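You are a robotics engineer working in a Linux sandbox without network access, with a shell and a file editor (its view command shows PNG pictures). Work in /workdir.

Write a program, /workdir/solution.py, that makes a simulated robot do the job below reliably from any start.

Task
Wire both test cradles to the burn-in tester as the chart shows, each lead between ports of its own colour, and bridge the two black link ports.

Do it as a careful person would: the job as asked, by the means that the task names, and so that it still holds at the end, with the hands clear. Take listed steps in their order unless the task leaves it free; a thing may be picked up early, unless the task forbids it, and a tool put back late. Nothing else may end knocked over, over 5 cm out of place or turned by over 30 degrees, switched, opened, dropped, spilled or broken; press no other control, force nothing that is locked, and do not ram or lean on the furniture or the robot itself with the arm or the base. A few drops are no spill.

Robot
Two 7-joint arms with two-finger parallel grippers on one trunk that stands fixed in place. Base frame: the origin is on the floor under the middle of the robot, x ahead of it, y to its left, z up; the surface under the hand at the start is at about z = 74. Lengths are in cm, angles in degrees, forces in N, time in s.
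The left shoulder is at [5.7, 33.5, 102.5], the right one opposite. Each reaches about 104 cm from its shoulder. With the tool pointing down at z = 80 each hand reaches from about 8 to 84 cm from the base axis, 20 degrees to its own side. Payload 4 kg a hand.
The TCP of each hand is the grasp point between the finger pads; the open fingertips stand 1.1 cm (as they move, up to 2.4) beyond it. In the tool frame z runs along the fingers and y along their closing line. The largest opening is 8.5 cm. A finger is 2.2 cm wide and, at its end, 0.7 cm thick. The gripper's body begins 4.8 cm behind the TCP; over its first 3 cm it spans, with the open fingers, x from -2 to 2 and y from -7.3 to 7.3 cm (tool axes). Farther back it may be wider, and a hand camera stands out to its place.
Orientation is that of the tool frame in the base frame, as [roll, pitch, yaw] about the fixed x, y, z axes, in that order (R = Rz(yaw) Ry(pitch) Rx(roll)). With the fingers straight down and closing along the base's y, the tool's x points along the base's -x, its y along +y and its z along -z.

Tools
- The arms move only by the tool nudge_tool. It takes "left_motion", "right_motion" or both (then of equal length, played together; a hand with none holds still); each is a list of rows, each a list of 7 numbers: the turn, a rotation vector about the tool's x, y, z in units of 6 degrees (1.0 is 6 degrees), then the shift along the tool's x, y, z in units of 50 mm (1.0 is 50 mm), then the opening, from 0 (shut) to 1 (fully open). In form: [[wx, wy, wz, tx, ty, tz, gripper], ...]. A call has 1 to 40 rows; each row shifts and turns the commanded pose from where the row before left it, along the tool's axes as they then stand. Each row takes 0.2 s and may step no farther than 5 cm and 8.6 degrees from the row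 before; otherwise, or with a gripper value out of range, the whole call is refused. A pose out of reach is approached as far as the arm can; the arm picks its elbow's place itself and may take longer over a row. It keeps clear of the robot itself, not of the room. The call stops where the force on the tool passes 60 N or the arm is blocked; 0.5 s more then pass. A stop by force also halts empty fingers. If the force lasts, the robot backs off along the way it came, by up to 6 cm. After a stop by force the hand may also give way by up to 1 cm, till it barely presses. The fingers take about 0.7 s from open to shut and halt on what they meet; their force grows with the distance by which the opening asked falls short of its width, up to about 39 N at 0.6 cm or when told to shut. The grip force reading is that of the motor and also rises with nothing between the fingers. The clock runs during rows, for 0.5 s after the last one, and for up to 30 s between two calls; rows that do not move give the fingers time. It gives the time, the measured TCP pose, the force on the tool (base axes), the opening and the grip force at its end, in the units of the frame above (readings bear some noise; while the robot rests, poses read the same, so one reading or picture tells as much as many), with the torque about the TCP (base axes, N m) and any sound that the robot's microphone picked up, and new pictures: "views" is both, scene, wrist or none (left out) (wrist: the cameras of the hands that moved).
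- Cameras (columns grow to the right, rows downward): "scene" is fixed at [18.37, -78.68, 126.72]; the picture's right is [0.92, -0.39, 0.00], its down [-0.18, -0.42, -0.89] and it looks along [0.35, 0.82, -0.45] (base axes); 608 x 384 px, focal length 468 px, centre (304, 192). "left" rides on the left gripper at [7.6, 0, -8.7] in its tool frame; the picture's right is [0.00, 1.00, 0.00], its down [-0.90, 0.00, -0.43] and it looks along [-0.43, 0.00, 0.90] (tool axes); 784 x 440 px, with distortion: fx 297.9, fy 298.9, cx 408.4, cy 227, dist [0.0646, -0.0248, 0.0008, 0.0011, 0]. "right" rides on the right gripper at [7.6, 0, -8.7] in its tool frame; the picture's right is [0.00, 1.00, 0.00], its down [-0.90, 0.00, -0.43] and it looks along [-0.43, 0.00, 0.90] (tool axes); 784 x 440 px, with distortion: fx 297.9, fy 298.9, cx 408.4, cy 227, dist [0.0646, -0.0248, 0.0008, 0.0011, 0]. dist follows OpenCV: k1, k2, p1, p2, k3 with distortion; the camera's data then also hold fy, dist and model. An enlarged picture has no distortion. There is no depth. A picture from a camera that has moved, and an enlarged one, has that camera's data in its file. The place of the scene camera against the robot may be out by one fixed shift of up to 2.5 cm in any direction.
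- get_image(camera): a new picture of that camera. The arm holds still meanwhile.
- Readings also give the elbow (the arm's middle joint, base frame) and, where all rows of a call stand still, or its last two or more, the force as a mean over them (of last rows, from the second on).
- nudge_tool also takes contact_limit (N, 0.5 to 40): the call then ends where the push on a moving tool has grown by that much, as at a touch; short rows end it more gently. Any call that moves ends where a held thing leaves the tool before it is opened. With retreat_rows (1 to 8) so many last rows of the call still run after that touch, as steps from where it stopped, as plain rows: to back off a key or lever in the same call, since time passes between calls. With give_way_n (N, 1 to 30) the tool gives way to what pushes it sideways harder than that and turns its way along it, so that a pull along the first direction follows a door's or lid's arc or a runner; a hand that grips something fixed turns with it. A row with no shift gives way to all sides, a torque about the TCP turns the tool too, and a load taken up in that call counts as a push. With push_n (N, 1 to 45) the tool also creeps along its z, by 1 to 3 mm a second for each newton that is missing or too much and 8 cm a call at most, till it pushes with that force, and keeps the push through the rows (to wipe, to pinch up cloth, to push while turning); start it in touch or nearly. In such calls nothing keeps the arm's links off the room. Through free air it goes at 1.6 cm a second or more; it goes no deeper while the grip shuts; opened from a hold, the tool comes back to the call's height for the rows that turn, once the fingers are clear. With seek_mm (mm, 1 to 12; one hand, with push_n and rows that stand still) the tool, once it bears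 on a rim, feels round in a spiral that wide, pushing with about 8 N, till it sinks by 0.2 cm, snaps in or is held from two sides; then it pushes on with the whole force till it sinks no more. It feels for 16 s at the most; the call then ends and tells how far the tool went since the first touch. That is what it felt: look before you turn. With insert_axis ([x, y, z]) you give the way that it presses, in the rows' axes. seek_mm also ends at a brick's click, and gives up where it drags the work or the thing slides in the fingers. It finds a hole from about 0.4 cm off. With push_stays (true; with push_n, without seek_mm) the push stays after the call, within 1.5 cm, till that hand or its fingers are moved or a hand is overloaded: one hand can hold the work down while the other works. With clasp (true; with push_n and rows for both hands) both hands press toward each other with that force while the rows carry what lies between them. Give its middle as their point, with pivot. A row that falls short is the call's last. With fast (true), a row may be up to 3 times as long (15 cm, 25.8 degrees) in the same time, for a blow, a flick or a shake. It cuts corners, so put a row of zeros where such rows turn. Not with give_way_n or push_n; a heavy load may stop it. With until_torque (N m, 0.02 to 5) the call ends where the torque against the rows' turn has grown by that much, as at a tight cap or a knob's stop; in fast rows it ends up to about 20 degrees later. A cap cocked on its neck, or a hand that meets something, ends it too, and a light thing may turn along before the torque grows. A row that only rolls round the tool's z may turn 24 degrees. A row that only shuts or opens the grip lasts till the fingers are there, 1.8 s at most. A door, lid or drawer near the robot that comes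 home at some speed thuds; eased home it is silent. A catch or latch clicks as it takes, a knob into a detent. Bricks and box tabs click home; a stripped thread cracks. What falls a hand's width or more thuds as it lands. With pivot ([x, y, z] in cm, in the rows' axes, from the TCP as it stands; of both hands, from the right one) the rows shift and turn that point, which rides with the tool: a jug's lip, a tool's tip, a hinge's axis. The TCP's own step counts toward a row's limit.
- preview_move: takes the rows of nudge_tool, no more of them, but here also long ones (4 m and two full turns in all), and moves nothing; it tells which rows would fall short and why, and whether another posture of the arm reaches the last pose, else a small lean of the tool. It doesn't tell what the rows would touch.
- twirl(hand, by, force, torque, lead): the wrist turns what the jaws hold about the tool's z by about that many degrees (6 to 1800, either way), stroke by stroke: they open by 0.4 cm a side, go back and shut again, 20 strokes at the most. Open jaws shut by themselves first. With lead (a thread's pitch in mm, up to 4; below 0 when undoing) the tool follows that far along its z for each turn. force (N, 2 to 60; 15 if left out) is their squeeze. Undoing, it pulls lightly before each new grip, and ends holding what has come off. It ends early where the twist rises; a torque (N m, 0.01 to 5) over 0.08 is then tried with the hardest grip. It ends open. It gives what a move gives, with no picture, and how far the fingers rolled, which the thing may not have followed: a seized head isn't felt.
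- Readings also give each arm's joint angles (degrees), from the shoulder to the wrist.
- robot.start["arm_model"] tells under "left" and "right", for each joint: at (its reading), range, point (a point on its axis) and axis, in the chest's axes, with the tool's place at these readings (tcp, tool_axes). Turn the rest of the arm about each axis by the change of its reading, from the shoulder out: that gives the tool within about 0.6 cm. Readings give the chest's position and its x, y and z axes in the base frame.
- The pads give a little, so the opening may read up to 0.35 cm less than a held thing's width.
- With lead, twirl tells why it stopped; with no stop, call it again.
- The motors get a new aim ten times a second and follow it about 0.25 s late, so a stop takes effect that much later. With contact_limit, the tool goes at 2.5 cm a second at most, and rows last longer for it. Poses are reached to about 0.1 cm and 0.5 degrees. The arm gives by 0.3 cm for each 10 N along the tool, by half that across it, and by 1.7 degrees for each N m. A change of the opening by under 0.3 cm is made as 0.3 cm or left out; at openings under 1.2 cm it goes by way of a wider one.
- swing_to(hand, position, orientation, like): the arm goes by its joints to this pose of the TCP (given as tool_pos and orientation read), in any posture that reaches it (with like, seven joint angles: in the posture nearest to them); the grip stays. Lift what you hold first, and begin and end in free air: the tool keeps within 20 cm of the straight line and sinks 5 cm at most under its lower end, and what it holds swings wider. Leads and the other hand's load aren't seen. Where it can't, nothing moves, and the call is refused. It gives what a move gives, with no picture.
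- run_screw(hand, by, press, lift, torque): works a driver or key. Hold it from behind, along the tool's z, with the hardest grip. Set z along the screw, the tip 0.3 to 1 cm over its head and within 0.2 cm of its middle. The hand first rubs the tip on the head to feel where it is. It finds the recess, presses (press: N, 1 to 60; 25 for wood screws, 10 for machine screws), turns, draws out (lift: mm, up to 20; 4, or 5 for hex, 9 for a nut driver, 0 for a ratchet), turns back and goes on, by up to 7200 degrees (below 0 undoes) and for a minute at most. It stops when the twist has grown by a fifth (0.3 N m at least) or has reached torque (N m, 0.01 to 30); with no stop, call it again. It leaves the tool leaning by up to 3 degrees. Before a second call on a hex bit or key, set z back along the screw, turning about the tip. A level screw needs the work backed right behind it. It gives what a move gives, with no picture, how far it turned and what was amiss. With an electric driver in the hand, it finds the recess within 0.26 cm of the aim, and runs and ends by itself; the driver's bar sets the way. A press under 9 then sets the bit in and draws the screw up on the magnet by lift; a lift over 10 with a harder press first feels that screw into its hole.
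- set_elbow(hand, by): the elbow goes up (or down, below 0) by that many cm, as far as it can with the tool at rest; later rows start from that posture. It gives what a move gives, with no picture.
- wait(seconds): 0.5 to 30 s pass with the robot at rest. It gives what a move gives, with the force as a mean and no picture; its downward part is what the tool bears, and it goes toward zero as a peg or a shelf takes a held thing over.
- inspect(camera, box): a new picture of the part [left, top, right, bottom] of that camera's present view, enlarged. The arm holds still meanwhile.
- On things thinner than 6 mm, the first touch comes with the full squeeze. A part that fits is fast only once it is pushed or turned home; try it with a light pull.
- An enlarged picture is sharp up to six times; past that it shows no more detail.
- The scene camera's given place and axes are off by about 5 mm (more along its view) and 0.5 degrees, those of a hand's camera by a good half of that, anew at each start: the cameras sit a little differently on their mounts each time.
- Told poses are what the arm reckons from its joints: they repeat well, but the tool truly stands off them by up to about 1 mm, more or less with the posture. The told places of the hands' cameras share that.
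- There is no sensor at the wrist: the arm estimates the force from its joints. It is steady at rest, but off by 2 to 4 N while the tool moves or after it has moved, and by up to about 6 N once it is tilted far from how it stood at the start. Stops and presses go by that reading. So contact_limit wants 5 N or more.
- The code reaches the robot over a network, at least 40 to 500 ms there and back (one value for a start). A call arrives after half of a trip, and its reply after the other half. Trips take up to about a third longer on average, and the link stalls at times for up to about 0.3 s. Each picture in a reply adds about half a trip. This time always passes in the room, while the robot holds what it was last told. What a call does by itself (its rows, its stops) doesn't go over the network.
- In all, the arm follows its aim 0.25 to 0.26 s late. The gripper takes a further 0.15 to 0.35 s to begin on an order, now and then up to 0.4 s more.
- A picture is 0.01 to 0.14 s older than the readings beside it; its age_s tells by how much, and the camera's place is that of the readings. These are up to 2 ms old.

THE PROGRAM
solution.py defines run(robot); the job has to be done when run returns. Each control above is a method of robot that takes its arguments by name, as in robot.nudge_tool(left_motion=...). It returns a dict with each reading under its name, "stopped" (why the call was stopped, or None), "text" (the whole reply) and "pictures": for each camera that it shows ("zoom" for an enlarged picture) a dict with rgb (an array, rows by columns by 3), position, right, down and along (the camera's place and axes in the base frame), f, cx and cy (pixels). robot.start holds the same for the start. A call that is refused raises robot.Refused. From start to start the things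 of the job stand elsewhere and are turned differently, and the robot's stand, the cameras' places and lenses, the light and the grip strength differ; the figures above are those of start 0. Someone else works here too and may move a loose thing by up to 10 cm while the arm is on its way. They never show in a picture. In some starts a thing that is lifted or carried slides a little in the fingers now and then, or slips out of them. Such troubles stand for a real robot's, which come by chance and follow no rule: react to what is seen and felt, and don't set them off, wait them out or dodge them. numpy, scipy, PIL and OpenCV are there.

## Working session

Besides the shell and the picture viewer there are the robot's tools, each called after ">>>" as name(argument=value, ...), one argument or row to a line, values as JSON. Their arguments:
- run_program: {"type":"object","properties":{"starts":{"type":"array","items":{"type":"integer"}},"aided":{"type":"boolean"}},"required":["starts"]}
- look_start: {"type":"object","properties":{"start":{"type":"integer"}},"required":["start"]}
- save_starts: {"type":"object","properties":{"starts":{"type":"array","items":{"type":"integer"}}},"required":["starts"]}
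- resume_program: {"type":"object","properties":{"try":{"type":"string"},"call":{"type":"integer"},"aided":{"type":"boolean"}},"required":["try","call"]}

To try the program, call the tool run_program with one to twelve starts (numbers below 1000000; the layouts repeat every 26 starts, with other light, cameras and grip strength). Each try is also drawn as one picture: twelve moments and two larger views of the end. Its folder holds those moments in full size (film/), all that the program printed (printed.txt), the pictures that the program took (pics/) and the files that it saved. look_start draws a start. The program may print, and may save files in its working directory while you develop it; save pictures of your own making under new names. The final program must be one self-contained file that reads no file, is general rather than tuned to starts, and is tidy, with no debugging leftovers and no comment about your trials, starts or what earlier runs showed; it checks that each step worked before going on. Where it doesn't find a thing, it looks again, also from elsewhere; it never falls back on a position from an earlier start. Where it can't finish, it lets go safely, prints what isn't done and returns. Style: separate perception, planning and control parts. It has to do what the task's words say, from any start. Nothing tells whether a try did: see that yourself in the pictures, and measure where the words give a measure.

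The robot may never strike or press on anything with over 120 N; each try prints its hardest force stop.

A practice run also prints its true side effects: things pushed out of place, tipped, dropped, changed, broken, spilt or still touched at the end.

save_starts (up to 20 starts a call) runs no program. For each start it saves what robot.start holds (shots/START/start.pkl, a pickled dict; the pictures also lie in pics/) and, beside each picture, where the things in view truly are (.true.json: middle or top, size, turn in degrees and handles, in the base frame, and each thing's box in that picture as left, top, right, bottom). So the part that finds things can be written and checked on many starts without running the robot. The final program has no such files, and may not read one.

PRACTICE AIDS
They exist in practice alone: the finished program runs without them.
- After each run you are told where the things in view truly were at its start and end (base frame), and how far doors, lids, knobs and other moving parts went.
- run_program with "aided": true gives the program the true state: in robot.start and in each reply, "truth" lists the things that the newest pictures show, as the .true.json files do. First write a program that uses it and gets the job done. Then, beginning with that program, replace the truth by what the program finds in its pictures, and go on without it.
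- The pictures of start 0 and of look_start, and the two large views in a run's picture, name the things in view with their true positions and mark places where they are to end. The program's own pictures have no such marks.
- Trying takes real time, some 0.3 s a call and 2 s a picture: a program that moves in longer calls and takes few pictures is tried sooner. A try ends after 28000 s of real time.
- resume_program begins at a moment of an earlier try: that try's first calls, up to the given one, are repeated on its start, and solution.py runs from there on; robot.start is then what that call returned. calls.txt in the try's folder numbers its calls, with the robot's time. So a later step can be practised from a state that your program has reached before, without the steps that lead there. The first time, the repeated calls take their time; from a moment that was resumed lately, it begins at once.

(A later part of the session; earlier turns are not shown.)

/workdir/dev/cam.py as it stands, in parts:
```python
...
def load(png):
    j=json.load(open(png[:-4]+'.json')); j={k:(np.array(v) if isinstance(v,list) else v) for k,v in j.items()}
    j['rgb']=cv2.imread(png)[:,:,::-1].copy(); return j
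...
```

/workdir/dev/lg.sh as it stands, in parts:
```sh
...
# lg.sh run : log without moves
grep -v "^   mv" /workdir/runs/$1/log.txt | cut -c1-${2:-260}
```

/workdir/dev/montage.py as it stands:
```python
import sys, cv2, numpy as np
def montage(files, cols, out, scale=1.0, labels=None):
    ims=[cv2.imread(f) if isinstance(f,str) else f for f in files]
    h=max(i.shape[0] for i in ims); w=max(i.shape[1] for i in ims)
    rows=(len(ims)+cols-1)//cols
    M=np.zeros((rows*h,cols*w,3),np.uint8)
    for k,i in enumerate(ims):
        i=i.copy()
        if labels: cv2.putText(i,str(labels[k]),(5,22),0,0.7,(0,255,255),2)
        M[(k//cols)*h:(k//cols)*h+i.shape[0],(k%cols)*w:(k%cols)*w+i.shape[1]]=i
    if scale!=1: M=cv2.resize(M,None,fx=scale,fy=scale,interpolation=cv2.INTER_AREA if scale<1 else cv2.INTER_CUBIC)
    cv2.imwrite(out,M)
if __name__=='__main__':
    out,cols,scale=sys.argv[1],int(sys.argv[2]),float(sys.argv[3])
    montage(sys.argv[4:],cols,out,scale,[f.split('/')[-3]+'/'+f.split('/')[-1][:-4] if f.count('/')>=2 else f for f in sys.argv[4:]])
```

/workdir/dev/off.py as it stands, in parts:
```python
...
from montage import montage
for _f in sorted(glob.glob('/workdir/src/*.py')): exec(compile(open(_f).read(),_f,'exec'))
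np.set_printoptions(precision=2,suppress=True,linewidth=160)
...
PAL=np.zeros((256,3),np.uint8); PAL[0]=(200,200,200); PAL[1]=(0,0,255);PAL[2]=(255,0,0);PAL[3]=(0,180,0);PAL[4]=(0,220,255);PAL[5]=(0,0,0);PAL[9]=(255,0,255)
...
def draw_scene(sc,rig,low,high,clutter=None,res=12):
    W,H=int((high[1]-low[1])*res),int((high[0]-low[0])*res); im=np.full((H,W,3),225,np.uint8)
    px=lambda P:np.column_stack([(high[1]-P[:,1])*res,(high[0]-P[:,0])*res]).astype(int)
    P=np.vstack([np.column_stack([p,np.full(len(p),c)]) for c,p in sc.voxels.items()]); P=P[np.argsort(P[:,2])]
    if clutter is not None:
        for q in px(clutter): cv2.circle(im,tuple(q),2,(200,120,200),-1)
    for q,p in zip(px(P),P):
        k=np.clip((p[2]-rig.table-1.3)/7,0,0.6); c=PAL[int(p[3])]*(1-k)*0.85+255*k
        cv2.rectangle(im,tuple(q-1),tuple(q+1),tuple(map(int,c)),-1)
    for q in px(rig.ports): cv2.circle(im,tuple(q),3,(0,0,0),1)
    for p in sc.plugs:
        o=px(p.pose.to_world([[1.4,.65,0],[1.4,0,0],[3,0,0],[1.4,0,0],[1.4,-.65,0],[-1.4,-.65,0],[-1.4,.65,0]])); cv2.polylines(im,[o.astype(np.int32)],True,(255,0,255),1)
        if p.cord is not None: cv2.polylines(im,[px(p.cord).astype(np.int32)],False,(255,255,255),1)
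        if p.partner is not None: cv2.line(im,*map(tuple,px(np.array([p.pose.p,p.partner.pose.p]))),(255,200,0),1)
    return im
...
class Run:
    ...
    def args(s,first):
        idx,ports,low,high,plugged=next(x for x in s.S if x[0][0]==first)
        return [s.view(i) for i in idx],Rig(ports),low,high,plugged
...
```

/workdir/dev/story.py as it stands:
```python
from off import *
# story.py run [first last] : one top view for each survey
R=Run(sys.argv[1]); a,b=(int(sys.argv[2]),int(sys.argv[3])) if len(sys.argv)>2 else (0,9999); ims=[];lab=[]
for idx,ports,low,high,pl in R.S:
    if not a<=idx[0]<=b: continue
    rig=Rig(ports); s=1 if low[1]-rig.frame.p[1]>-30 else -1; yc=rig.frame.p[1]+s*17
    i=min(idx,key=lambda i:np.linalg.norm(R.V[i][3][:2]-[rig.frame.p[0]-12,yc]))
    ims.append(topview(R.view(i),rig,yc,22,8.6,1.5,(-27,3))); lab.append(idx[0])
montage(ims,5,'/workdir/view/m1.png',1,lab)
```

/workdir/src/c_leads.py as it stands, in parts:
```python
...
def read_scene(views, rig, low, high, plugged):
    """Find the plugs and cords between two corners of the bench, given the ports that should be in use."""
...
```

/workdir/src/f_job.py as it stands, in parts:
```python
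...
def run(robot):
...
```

>>> run_program(
  starts=[0,20,24],
)

```text
start 0: the program crashed; ended at 116 s after 78 calls; force stops 0; side effects: none; picture: runs/009_start0/film.png
truly, at the start (base frame, cm): red test lead middle [44.5, 19.9, 74.4]; red test plug middle [55.9, 23.7, 74.6], turned -80.0 degrees; red test plug middle [55.4, 19.5, 74.6], turned -82.0 degrees; blue test lead middle [42.6, 7.6, 74.3]; blue test plug middle [54.4, 8.4, 74.6], turned -96.0 degrees; blue test plug middle [53.3, 4.5, 74.6], turned -96.0 degrees; green test lead middle [44.5, 34.0, 74.3]; green test plug middle [56.2, 32.5, 74.6], turned -107.0 degrees; green test plug middle [54.3, 28.9, 74.6], turned -107.0 degrees; yellow test lead middle [43.1, 14.3, 74.4]; yellow test plug middle [54.8, 16.1, 74.6], turned -89.0 degrees; yellow test plug middle [54.1, 12.1, 74.6], turned -90.0 degrees; red test lead middle [42.9, -21.0, 74.4]; red test plug middle [55.1, -23.4, 74.6], turned -108.0 degrees; red test plug middle [52.0, -26.4, 74.6], turned -106.0 degrees; blue test lead middle [47.0, -11.4, 74.4]
truly, at the end (base frame, cm): red test lead middle [44.5, 19.9, 74.4]; red test plug middle [55.9, 23.7, 74.6], turned -80.0 degrees; red test plug middle [55.4, 19.5, 74.6], turned -82.0 degrees; blue test lead middle [42.6, 7.6, 74.3]; blue test plug middle [54.4, 8.4, 74.6], turned -96.0 degrees; blue test plug middle [53.3, 4.5, 74.6], turned -95.0 degrees; green test lead middle [44.5, 34.0, 74.3]; green test plug middle [56.2, 32.5, 74.6], turned -107.0 degrees; green test plug middle [54.3, 28.9, 74.6], turned -107.0 degrees; yellow test lead middle [43.1, 14.3, 74.4]; yellow test plug middle [54.8, 16.1, 74.6], turned -89.0 degrees; yellow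 test plug middle [54.1, 12.1, 74.6], turned -90.0 degrees; red test lead middle [42.9, -21.0, 74.4]; red test plug middle [55.1, -23.4, 74.6], turned -108.0 degrees; red test plug middle [52.0, -26.4, 74.6], turned -106.0 degrees; blue test lead middle [47.0, -11.4, 74.3]
Traceback (most recent call last):
  File "solution.py", line 1232, in run
    wire_side(worker, plugged, set(wanted))
    ~~~~~~~~~^^^^^^^^^^^^^^^^^^^^^^^^^^^^^^
  File "solution.py", line 1204, in wire_side
    steps = plan_steps(scene, worker.rig, worker.clutter, worker.hand, mishaps)
  File "solution.py", line 929, in plan_steps
    for (extra, place), grasp in itertools.product(places[penalty(plug, True) > 0:][:2], presses(pose, around)):
                                                   ~~~~~~^^^^^^^^^^^^^^^^^^^^^^^^^^
TypeError: slice indices must be integers or None or have an __index__ method

start 20: the program crashed; ended at 499 s after 268 calls; force stops 0; side effects: none; picture: runs/009_start20/film.png
truly, at the start (base frame, cm): red test lead middle [46.8, 32.1, 74.3]; red test plug middle [58.5, 33.7, 74.6], turned -92.0 degrees; red test plug middle [57.7, 29.7, 74.6], turned -92.0 degrees; blue test lead middle [46.0, 16.4, 74.4]; blue test plug middle [57.4, 16.7, 74.6], turned -96.0 degrees; blue test plug middle [57.1, 13.5, 74.6], turned -94.0 degrees; green test lead middle [38.7, 37.1, 74.2]; green test plug middle [49.9, 41.1, 74.6], turned -75.0 degrees; green test plug middle [49.4, 38.1, 74.6], turned -76.0 degrees; yellow test lead middle [47.6, 21.7, 74.3]; yellow test plug middle [59.1, 26.2, 74.6], turned -81.0 degrees; yellow test plug middle [58.6, 18.0, 74.6], turned -96.0 degrees; red test lead middle [44.2, -16.8, 74.3]; red test plug middle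 [55.5, -13.3, 74.6], turned -82.0 degrees; red test plug middle [55.3, -17.4, 74.6], turned -82.0 degrees; blue test lead middle [45.8, 1.0, 74.3]
truly, at the end (base frame, cm): red test lead middle [57.8, 30.6, 76.2]; red test plug middle [68.3, 38.5, 78.2], turned -90.0 degrees; red test plug middle [68.3, 23.0, 78.2], turned -90.0 degrees; blue test lead middle [60.0, 28.4, 78.0]; blue test plug middle [68.3, 35.5, 78.2], turned 126.0 degrees; blue test plug middle [68.4, 20.0, 78.2], turned -90.0 degrees; green test lead middle [58.0, 25.5, 75.9]; green test plug middle [68.3, 32.5, 78.2], turned -90.0 degrees; green test plug middle [68.3, 17.0, 78.2], turned -90.0 degrees; yellow test lead middle [54.1, 30.2, 75.2]; yellow test plug middle [61.4, 25.1, 74.9], turned 80.0 degrees; yellow test plug middle [55.7, 19.4, 74.9], turned -9.0 degrees; red test lead middle [44.2, -16.8, 74.3]; red test plug middle [55.5, -13.3, 74.6], turned -82.0 degrees; red test plug middle [55.3, -17.4, 74.6], turned -82.0 degrees; blue test lead middle [45.8, 1.0, 74.3]
Traceback (most recent call last):
  File "solution.py", line 1232, in run
    wire_side(worker, plugged, set(wanted))
    ~~~~~~~~~^^^^^^^^^^^^^^^^^^^^^^^^^^^^^^
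  File "solution.py", line 1204, in wire_side
    steps = plan_steps(scene, worker.rig, worker.clutter, worker.hand, mishaps)
  File "solution.py", line 929, in plan_steps
    for (extra, place), grasp in itertools.product(places[penalty(plug, True) > 0:][:2], presses(pose, around)):
                                                   ~~~~~~^^^^^^^^^^^^^^^^^^^^^^^^^^
TypeError: slice indices must be integers or None or have an __index__ method

start 24: the program crashed; ended at 508 s after 267 calls; force stops 0; side effects: none; picture: runs/009_start24/film.png
truly, at the start (base frame, cm): red test lead middle [41.3, 34.3, 74.3]; red test plug middle [53.2, 33.4, 74.6], turned -104.0 degrees; red test plug middle [51.4, 29.7, 74.6], turned -104.0 degrees; blue test lead middle [47.7, 17.5, 74.5]; blue test plug middle [59.8, 17.7, 74.7], turned -101.0 degrees; blue test plug middle [57.5, 11.9, 74.7], turned -107.0 degrees; green test lead middle [53.4, 38.7, 74.3]; green test plug middle [64.6, 42.7, 74.6], turned -80.0 degrees; green test plug middle [64.5, 38.6, 74.6], turned -80.0 degrees; yellow test lead middle [50.5, 19.3, 74.3]; yellow test plug middle [59.3, 27.4, 74.6], turned -58.0 degrees; yellow test plug middle [60.8, 23.6, 74.6], turned -57.0 degrees; red test lead middle [45.1, -13.0, 74.4]; red test plug middle [56.3, -13.8, 74.6], turned -104.0 degrees; red test plug middle [56.1, -16.6, 74.6], turned -102.0 degrees; blue test lead middle [46.7, -0.4, 74.3]
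truly, at the end (base frame, cm): red test lead middle [59.9, 30.4, 76.7]; red test plug middle [68.3, 38.5, 78.2], turned -90.0 degrees; red test plug middle [68.3, 23.0, 78.2], turned -90.0 degrees; blue test lead middle [48.0, 9.9, 74.5]; blue test plug middle [59.0, 14.7, 74.6], turned 115.0 degrees; blue test plug middle [58.1, 12.1, 74.8], turned 96.0 degrees; green test lead middle [57.8, 25.1, 76.3]; green test plug middle [68.4, 32.5, 78.2], turned -90.0 degrees; green test plug middle [68.3, 17.0, 78.2], turned -90.0 degrees; yellow test lead middle [57.9, 22.3, 76.1]; yellow test plug middle [68.3, 29.5, 78.2], turned -90.0 degrees; yellow test plug middle [68.3, 14.0, 78.2], turned -91.0 degrees; red test lead middle [45.1, -13.0, 74.4]; red test plug middle [56.3, -13.8, 74.6], turned -104.0 degrees; red test plug middle [56.1, -16.6, 74.6], turned -102.0 degrees; blue test lead middle [46.7, -0.4, 74.3]
Traceback (most recent call last):
  File "solution.py", line 1232, in run
    wire_side(worker, plugged, set(wanted))
    ~~~~~~~~~^^^^^^^^^^^^^^^^^^^^^^^^^^^^^^
  File "solution.py", line 1204, in wire_side
    steps = plan_steps(scene, worker.rig, worker.clutter, worker.hand, mishaps)
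  File "solution.py", line 929, in plan_steps
    for (extra, place), grasp in itertools.product(places[penalty(plug, True) > 0:][:2], presses(pose, around)):
                                                   ~~~~~~^^^^^^^^^^^^^^^^^^^^^^^^^^
TypeError: slice indices must be integers or None or have an __index__ method
```

```bash
cd /workdir; cat > dev/sum.py <<'E'
import sys,glob,re
# sum.py prefix : steps and anything unusual
for d in sorted(glob.glob(f'/workdir/runs/{sys.argv[1]}*')):
    print('==',d.split('/')[-1]); line=''; first=None
    for l in open(d+'/log.txt'):
        l=l.rstrip()
        if l.startswith('SCENE'): first=l.split()[1]
        elif l.startswith('STEP'):
            if line: print(line)
            m=re.match(r'STEP (\w+) \[(.*?), (.*?), (.*?)\] (\S+) port (\S+) cost (\S+) (\S+) open (\S+) tip (\S+) entry (.*) place (.*) cpu',l)
            c,x,y,z,yaw,port,cost,gc,op,tip,en,pl=m.groups()
            line=f'{first} {c[:3]}({float(x):.0f},{float(y):.0f}|{yaw})>{port if port!="None" else pl} g{float(gc):.1f}'+('' if en=='None' else ' e'+en.replace(', 0.0]',']').replace(' ',''))
        elif l.startswith('  ready'):
            m=re.search(r'q (\S+) \[(.*?), (.*?),',l)
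            if m and (float(m[1])<0.7 or abs(float(m[2]))>0.3 or abs(float(m[3]))>0.3): line+=f' rq{m[1]}({m[2]},{m[3]})'
        elif l.startswith('  sight'):
            m=re.search(r'sight (\d+) q (\S+) \[(.*?), (.*?), (.*?)\] \[.*?, (.*?),',l)
            if float(m[2])<0.55 or abs(float(m[3]))>0.2 or abs(float(m[6]))>2 or 'None' in l: line+=f' s{m[1]}q{m[2]}({m[3]},{m[5]},{m[6]}){"nohole" if "None" in l else ""}'
        elif l.startswith('  seek'): line+=' SEEK'+l.split()[-1]
        elif l.startswith('  HOME'):
            p=l.split()
            if abs(float(p[2]))>0.1 or p[3]!='True': line+=f' home{p[2]}{p[3]}'
        elif l.startswith(('FAILED','NOSTEP','NOTE')): line+=' '+l
        elif 'passed its limit' in l: line+=' FORCESTOP'
    print(line)
E
python dev/sum.py 009
```

```text
== 009_start0
9 bla(52,-3|1)>9 g0.0
17 bla(55,3|28)>[55.58, 1.63, 74.64] g0.0
== 009_start20
9 red(57,30|-2)>4 g0.0
17 red(60,34|46)>0 g0.0
25 bla(56,6|-13)>9 g0.0
33 bla(64,14|21)>8 g0.0
41 gre(49,38|14)>6 g0.4
49 gre(51,40|93)>2 g0.0
57 blu(57,14|-4)>5 g0.2
65 blu(58,17|-18)>[57.76, 15.75, 74.65] g0.2
72 blu(58,16|-39)>1 g1.6 SEEK-1.5 home0.06False
== 009_start24
9 yel(61,23|33)>7 g0.0
17 yel(59,27|49)>3 g0.0
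25 red(51,30|-14)>4 g0.0
33 red(56,35|57)>0 g0.5
41 gre(64,39|9)>6 g1.1 e[-0.7,-1.87]
49 gre(66,42|56)>[60.04, 42.23, 74.66] g0.2
56 gre(61,42|65)>2 g0.9 e[-1.09,0.5]
64 bla(57,6|2)>9 g0.0
72 bla(64,13|20)>8 g0.9 e[-0.77,-0.92]
```

```bash
cd /workdir; sed -i 's/places\[penalty(plug, True) > 0:\]\[:2\]/places[int(penalty(plug, True) > 0):][:2]/' src/d_plan.py; cd dev; python story.py 009_start20; cp ../view/m1.png ../view/m2.png; python story.py 009_start24; python -c "
import cv2,numpy as np
cv2.imwrite('../view/m1.png',np.vstack([cv2.imread('../view/m2.png'),cv2.imread('../view/m1.png')]))"; grep -h "relaxed" ../runs/009*/log.txt | head -20 | tr '\n' ';' | sed 's/  relaxed//g'; grep -A4 "ready 71" ../runs/009_start20/log.txt | cut -c1-260; ls -la --time-style=full-iso ../runs/009_start24/pics | awk '{print $7,$9}' | sed -n '12,34p' | tr '\n' ' '
```

```text
 [0.78, -0.03, -0.04] [-3.6, -0.4, -0.6]; [0.82, -0.03, -0.1] [-3.3, -1.9, 1.8]; [0.81, 0.0, -0.07] [-3.0, -1.6, 2.1]; [0.87, 0.02, -0.07] [-2.9, -1.3, 1.5]; [0.89, -0.01, -0.04] [-2.7, -3.3, -0.2]; [0.85, -0.01, -0.08] [-4.5, -1.3, 0.0]; [0.81, -0.01, -0.09] [-3.7, 1.1, 2.5]; [0.85, -0.01, -0.08] [-4.6, -1.8, 2.0]; [0.76, -0.03, -0.23] [-2.9, -1.3, 1.4]; [0.85, -0.02, -0.06] [-4.2, -1.4, -2.5]; [0.88, -0.03, -0.12] [-4.1, -1.7, -2.8]; [0.84, -0.01, -0.09] [-4.7, -0.2, -1.5]; [0.88, -0.01, -0.16] [-4.7, -0.5, 1.4]; [0.84, -0.0, -0.07] [-5.2, -0.1, -2.7]; [0.92, -0.02, -0.1] [-2.2, -1.1, -2.4]; [0.83, 0.0, -0.07] [-4.3, -0.1, 2.3]; [0.84, -0.02, -0.04] [-4.4, -2.8, -0.4];  ready 71 q 1.0 [-0.01, 0.04, -0.0] 0.41
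   mv l t 418.4 2 {'contact_limit': 9.0} [58.18, 16.92, 77.9] [179.9, 0.1, 162.1] F [-1.3, -0.5, 0.5] w 0.0 j7 149.4 []
   mv l t 421.0 10 {'push_n': 8} [57.71, 15.44, 77.69] [179.9, 0.1, 161.7] F [-3.0, 0.6, 5.7] w 0.0 j7 148.0 []
   mv l t 426.6 13 {'contact_limit': 9.0} [57.67, 15.52, 90.15] [179.9, 0.2, 161.7] F [-0.1, -0.7, 0.2] w 0.0 j7 153.6 []
   mv l t 428.2 4 {} [63.47, 10.38, 93.87] [-180.0, -5.1, 179.9] F [-1.8, -0.3, 0.5] w 8.47 j7 144.6 []
00:00:00.000000000 006_left.json 00:00:00.000000000 006_left.png 00:00:00.000000000 008_left.json 00:00:00.000000000 008_left.png 00:00:00.000000000 011_left.json 00:00:00.000000000 011_left.png 00:00:00.000000000 013_left.json 00:00:00.000000000 013_left.png 00:00:00.000000000 015_left.json 00:00:00.000000000 015_left.png 00:00:00.000000000 018_left.json 00:00:00.000000000 018_left.png 00:00:00.000000000 020_left.json 00:00:00.000000000 020_left.png 00:00:00.000000000 022_left.json 00:00:00.000000000 022_left.png 00:00:00.000000000 025_left.json 00:00:00.000000000 025_left.png 00:00:00.000000000 027_left.json 00:00:00.000000000 027_left.png 00:00:00.000000000 029_left.json 00:00:00.000000000 029_left.png 00:00:00.000000000 032_left.json 
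```

View /workdir/view/m1.png

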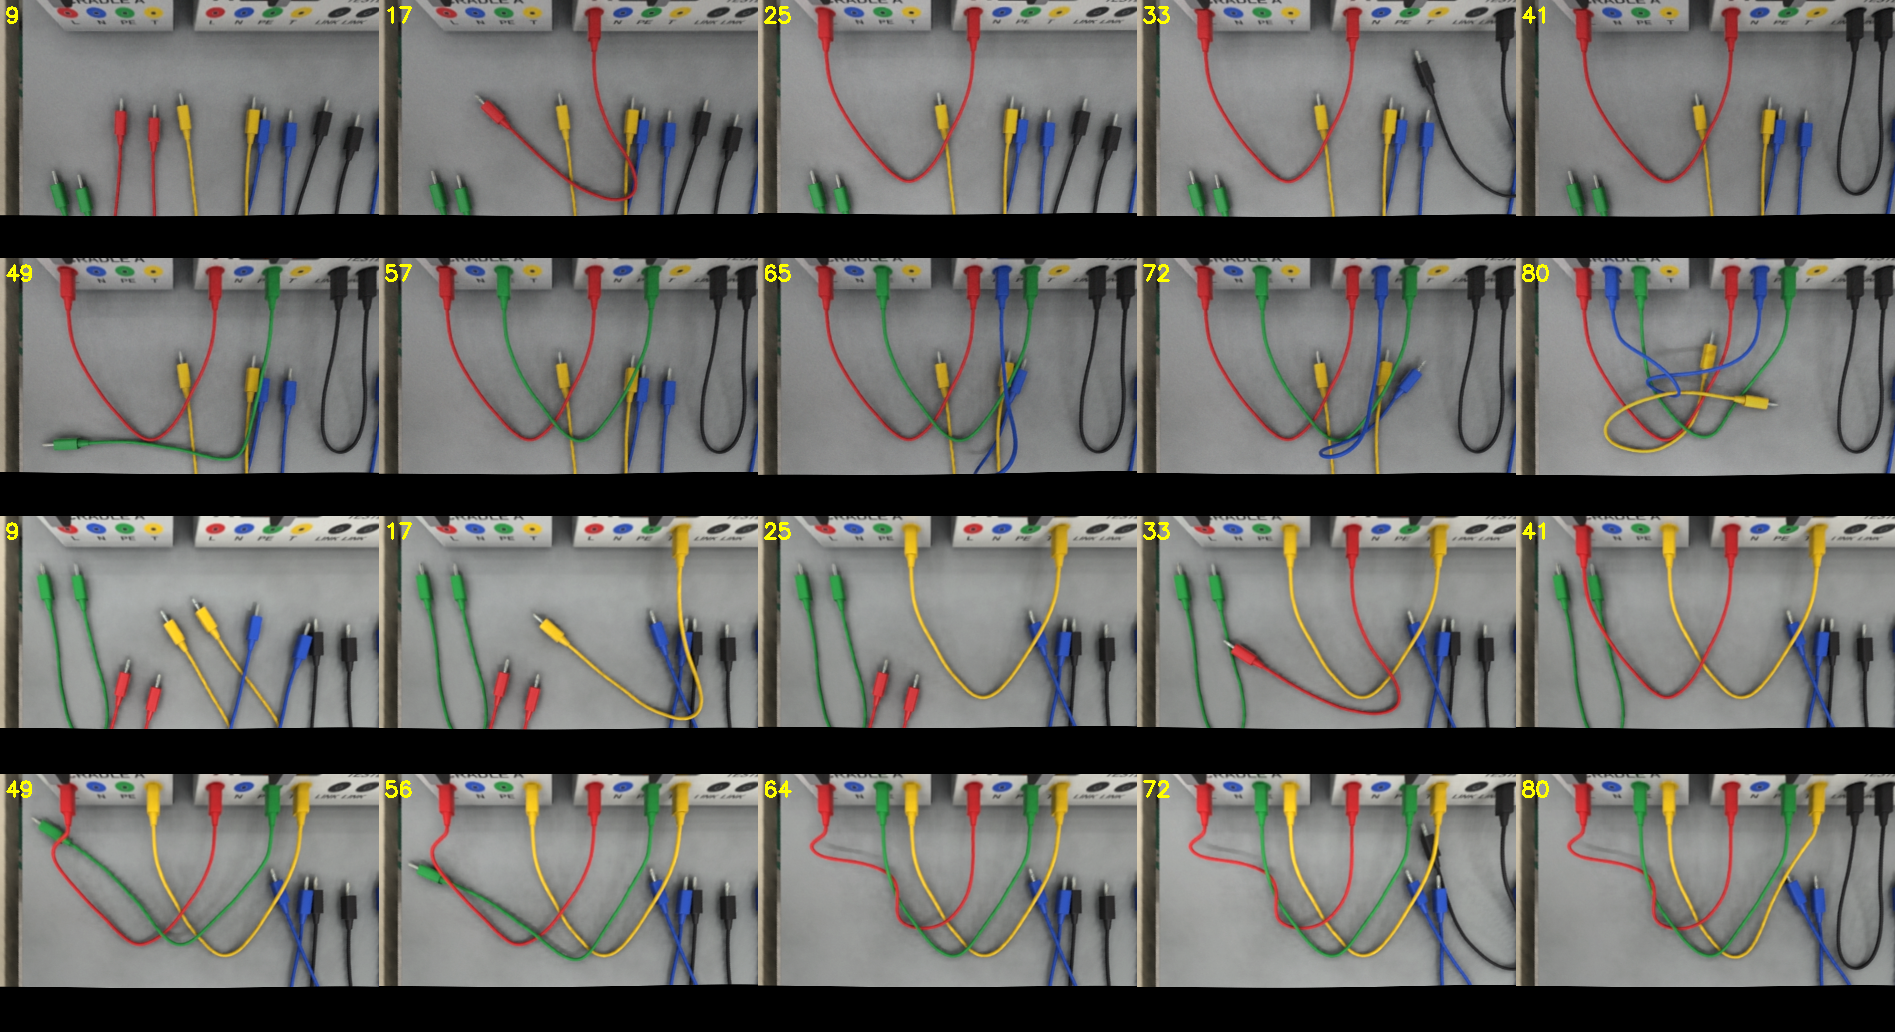

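```bash
cd /workdir/dev; cat > t4.py <<'E'
from off import *
import cProfile,pstats
R=Run('009_start20'); t=time.time(); a=R.args(72); print('views',time.time()-t)
cProfile.run('sc=read_scene(*a)','/tmp/p'); pstats.Stats('/tmp/p').sort_stats('cumtime').print_stats(16)
ims=[draw_scene(sc2,a[1],a[2],a[3]) for sc2 in [sc]]
E
python - <<'E'
s=open('off.py').read()
s=s.replace("P=np.vstack([np.column_stack([p,np.full(len(p),c)]) for c,p in sc.voxels.items()]); P=P[np.argsort(P[:,2])]","P=sc.cords[np.argsort(sc.cords[:,2])]")
s=s.replace("k=np.clip((p[2]-rig.table-1.3)/7,0,0.6); c=PAL[int(p[3])]*(1-k)*0.85+255*k","c=cv2.applyColorMap(np.uint8([[np.clip((p[2]-rig.table)/5*255,0,255)]]),cv2.COLORMAP_JET)[0,0]")
s=s.replace("        if p.cord is not None: cv2.polylines(im,[px(p.cord).astype(np.int32)],False,(255,255,255),1)\n","")
s=s.replace("for _f in sorted","LOG=lambda *a:None; _n=[0]\nfor _f in sorted")
open('off.py','w').write(s)
E
cat >> t4.py <<'E'
for n,i in(('009_start20',80),('009_start24',49),('008_start0',183)):
    a=Run(n).args(i); ims.append(draw_scene(read_scene(*a),a[1],a[2],a[3]))
montage(ims,2,'/workdir/view/m1.png')
import pickle; print({k:[j['range'] for j in v['joints']] if 'joints' in v else v.keys() for k,v in pickle.load(open('/workdir/shots/0/start.pkl','rb'))['arm_model'].items() if isinstance(v,dict)})
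E
python t4.py | grep -v "^$" | cut -c1-170
```

```text
views 0.26177072525024414
Tue Dec 29 12:54:05 2026    /tmp/p
         877037 function calls (876533 primitive calls) in 5.885 seconds
   Ordered by: cumulative time
   List reduced from 359 to 16 due to restriction <16>
   ncalls  tottime  percall  cumtime  percall filename:lineno(function)
        1    0.000    0.000    5.885    5.885 {built-in method builtins.exec}
        1    0.000    0.000    5.885    5.885 <string>:1(<module>)
        1    0.013    0.013    5.885    5.885 /workdir/src/c_leads.py:229(read_scene)
        5    0.000    0.000    3.812    0.762 /workdir/src/c_leads.py:218(pair_plugs)
       13    1.301    0.100    3.812    0.293 /workdir/src/c_leads.py:183(trace_cord)
     2158    2.112    0.001    2.112    0.001 {method 'argsort' of 'numpy.ndarray' objects}
        5    0.029    0.006    1.135    0.227 /workdir/src/c_leads.py:152(find_loose_plugs)
       19    0.001    0.000    1.083    0.057 /workdir/src/c_leads.py:118(fit_plug)
    15634    0.256    0.000    1.054    0.000 /workdir/src/b_view.py:66(project)
        1    0.129    0.129    0.709    0.709 /workdir/src/c_leads.py:35(carve)
{'left': dict_keys(['at', 'range', 'point', 'axis', 'slides', 'tcp', 'tool_axes']), 'right': dict_keys(['at', 'range', 'point', 'axis', 'slides', 'tcp', 'tool_axes'])}
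```

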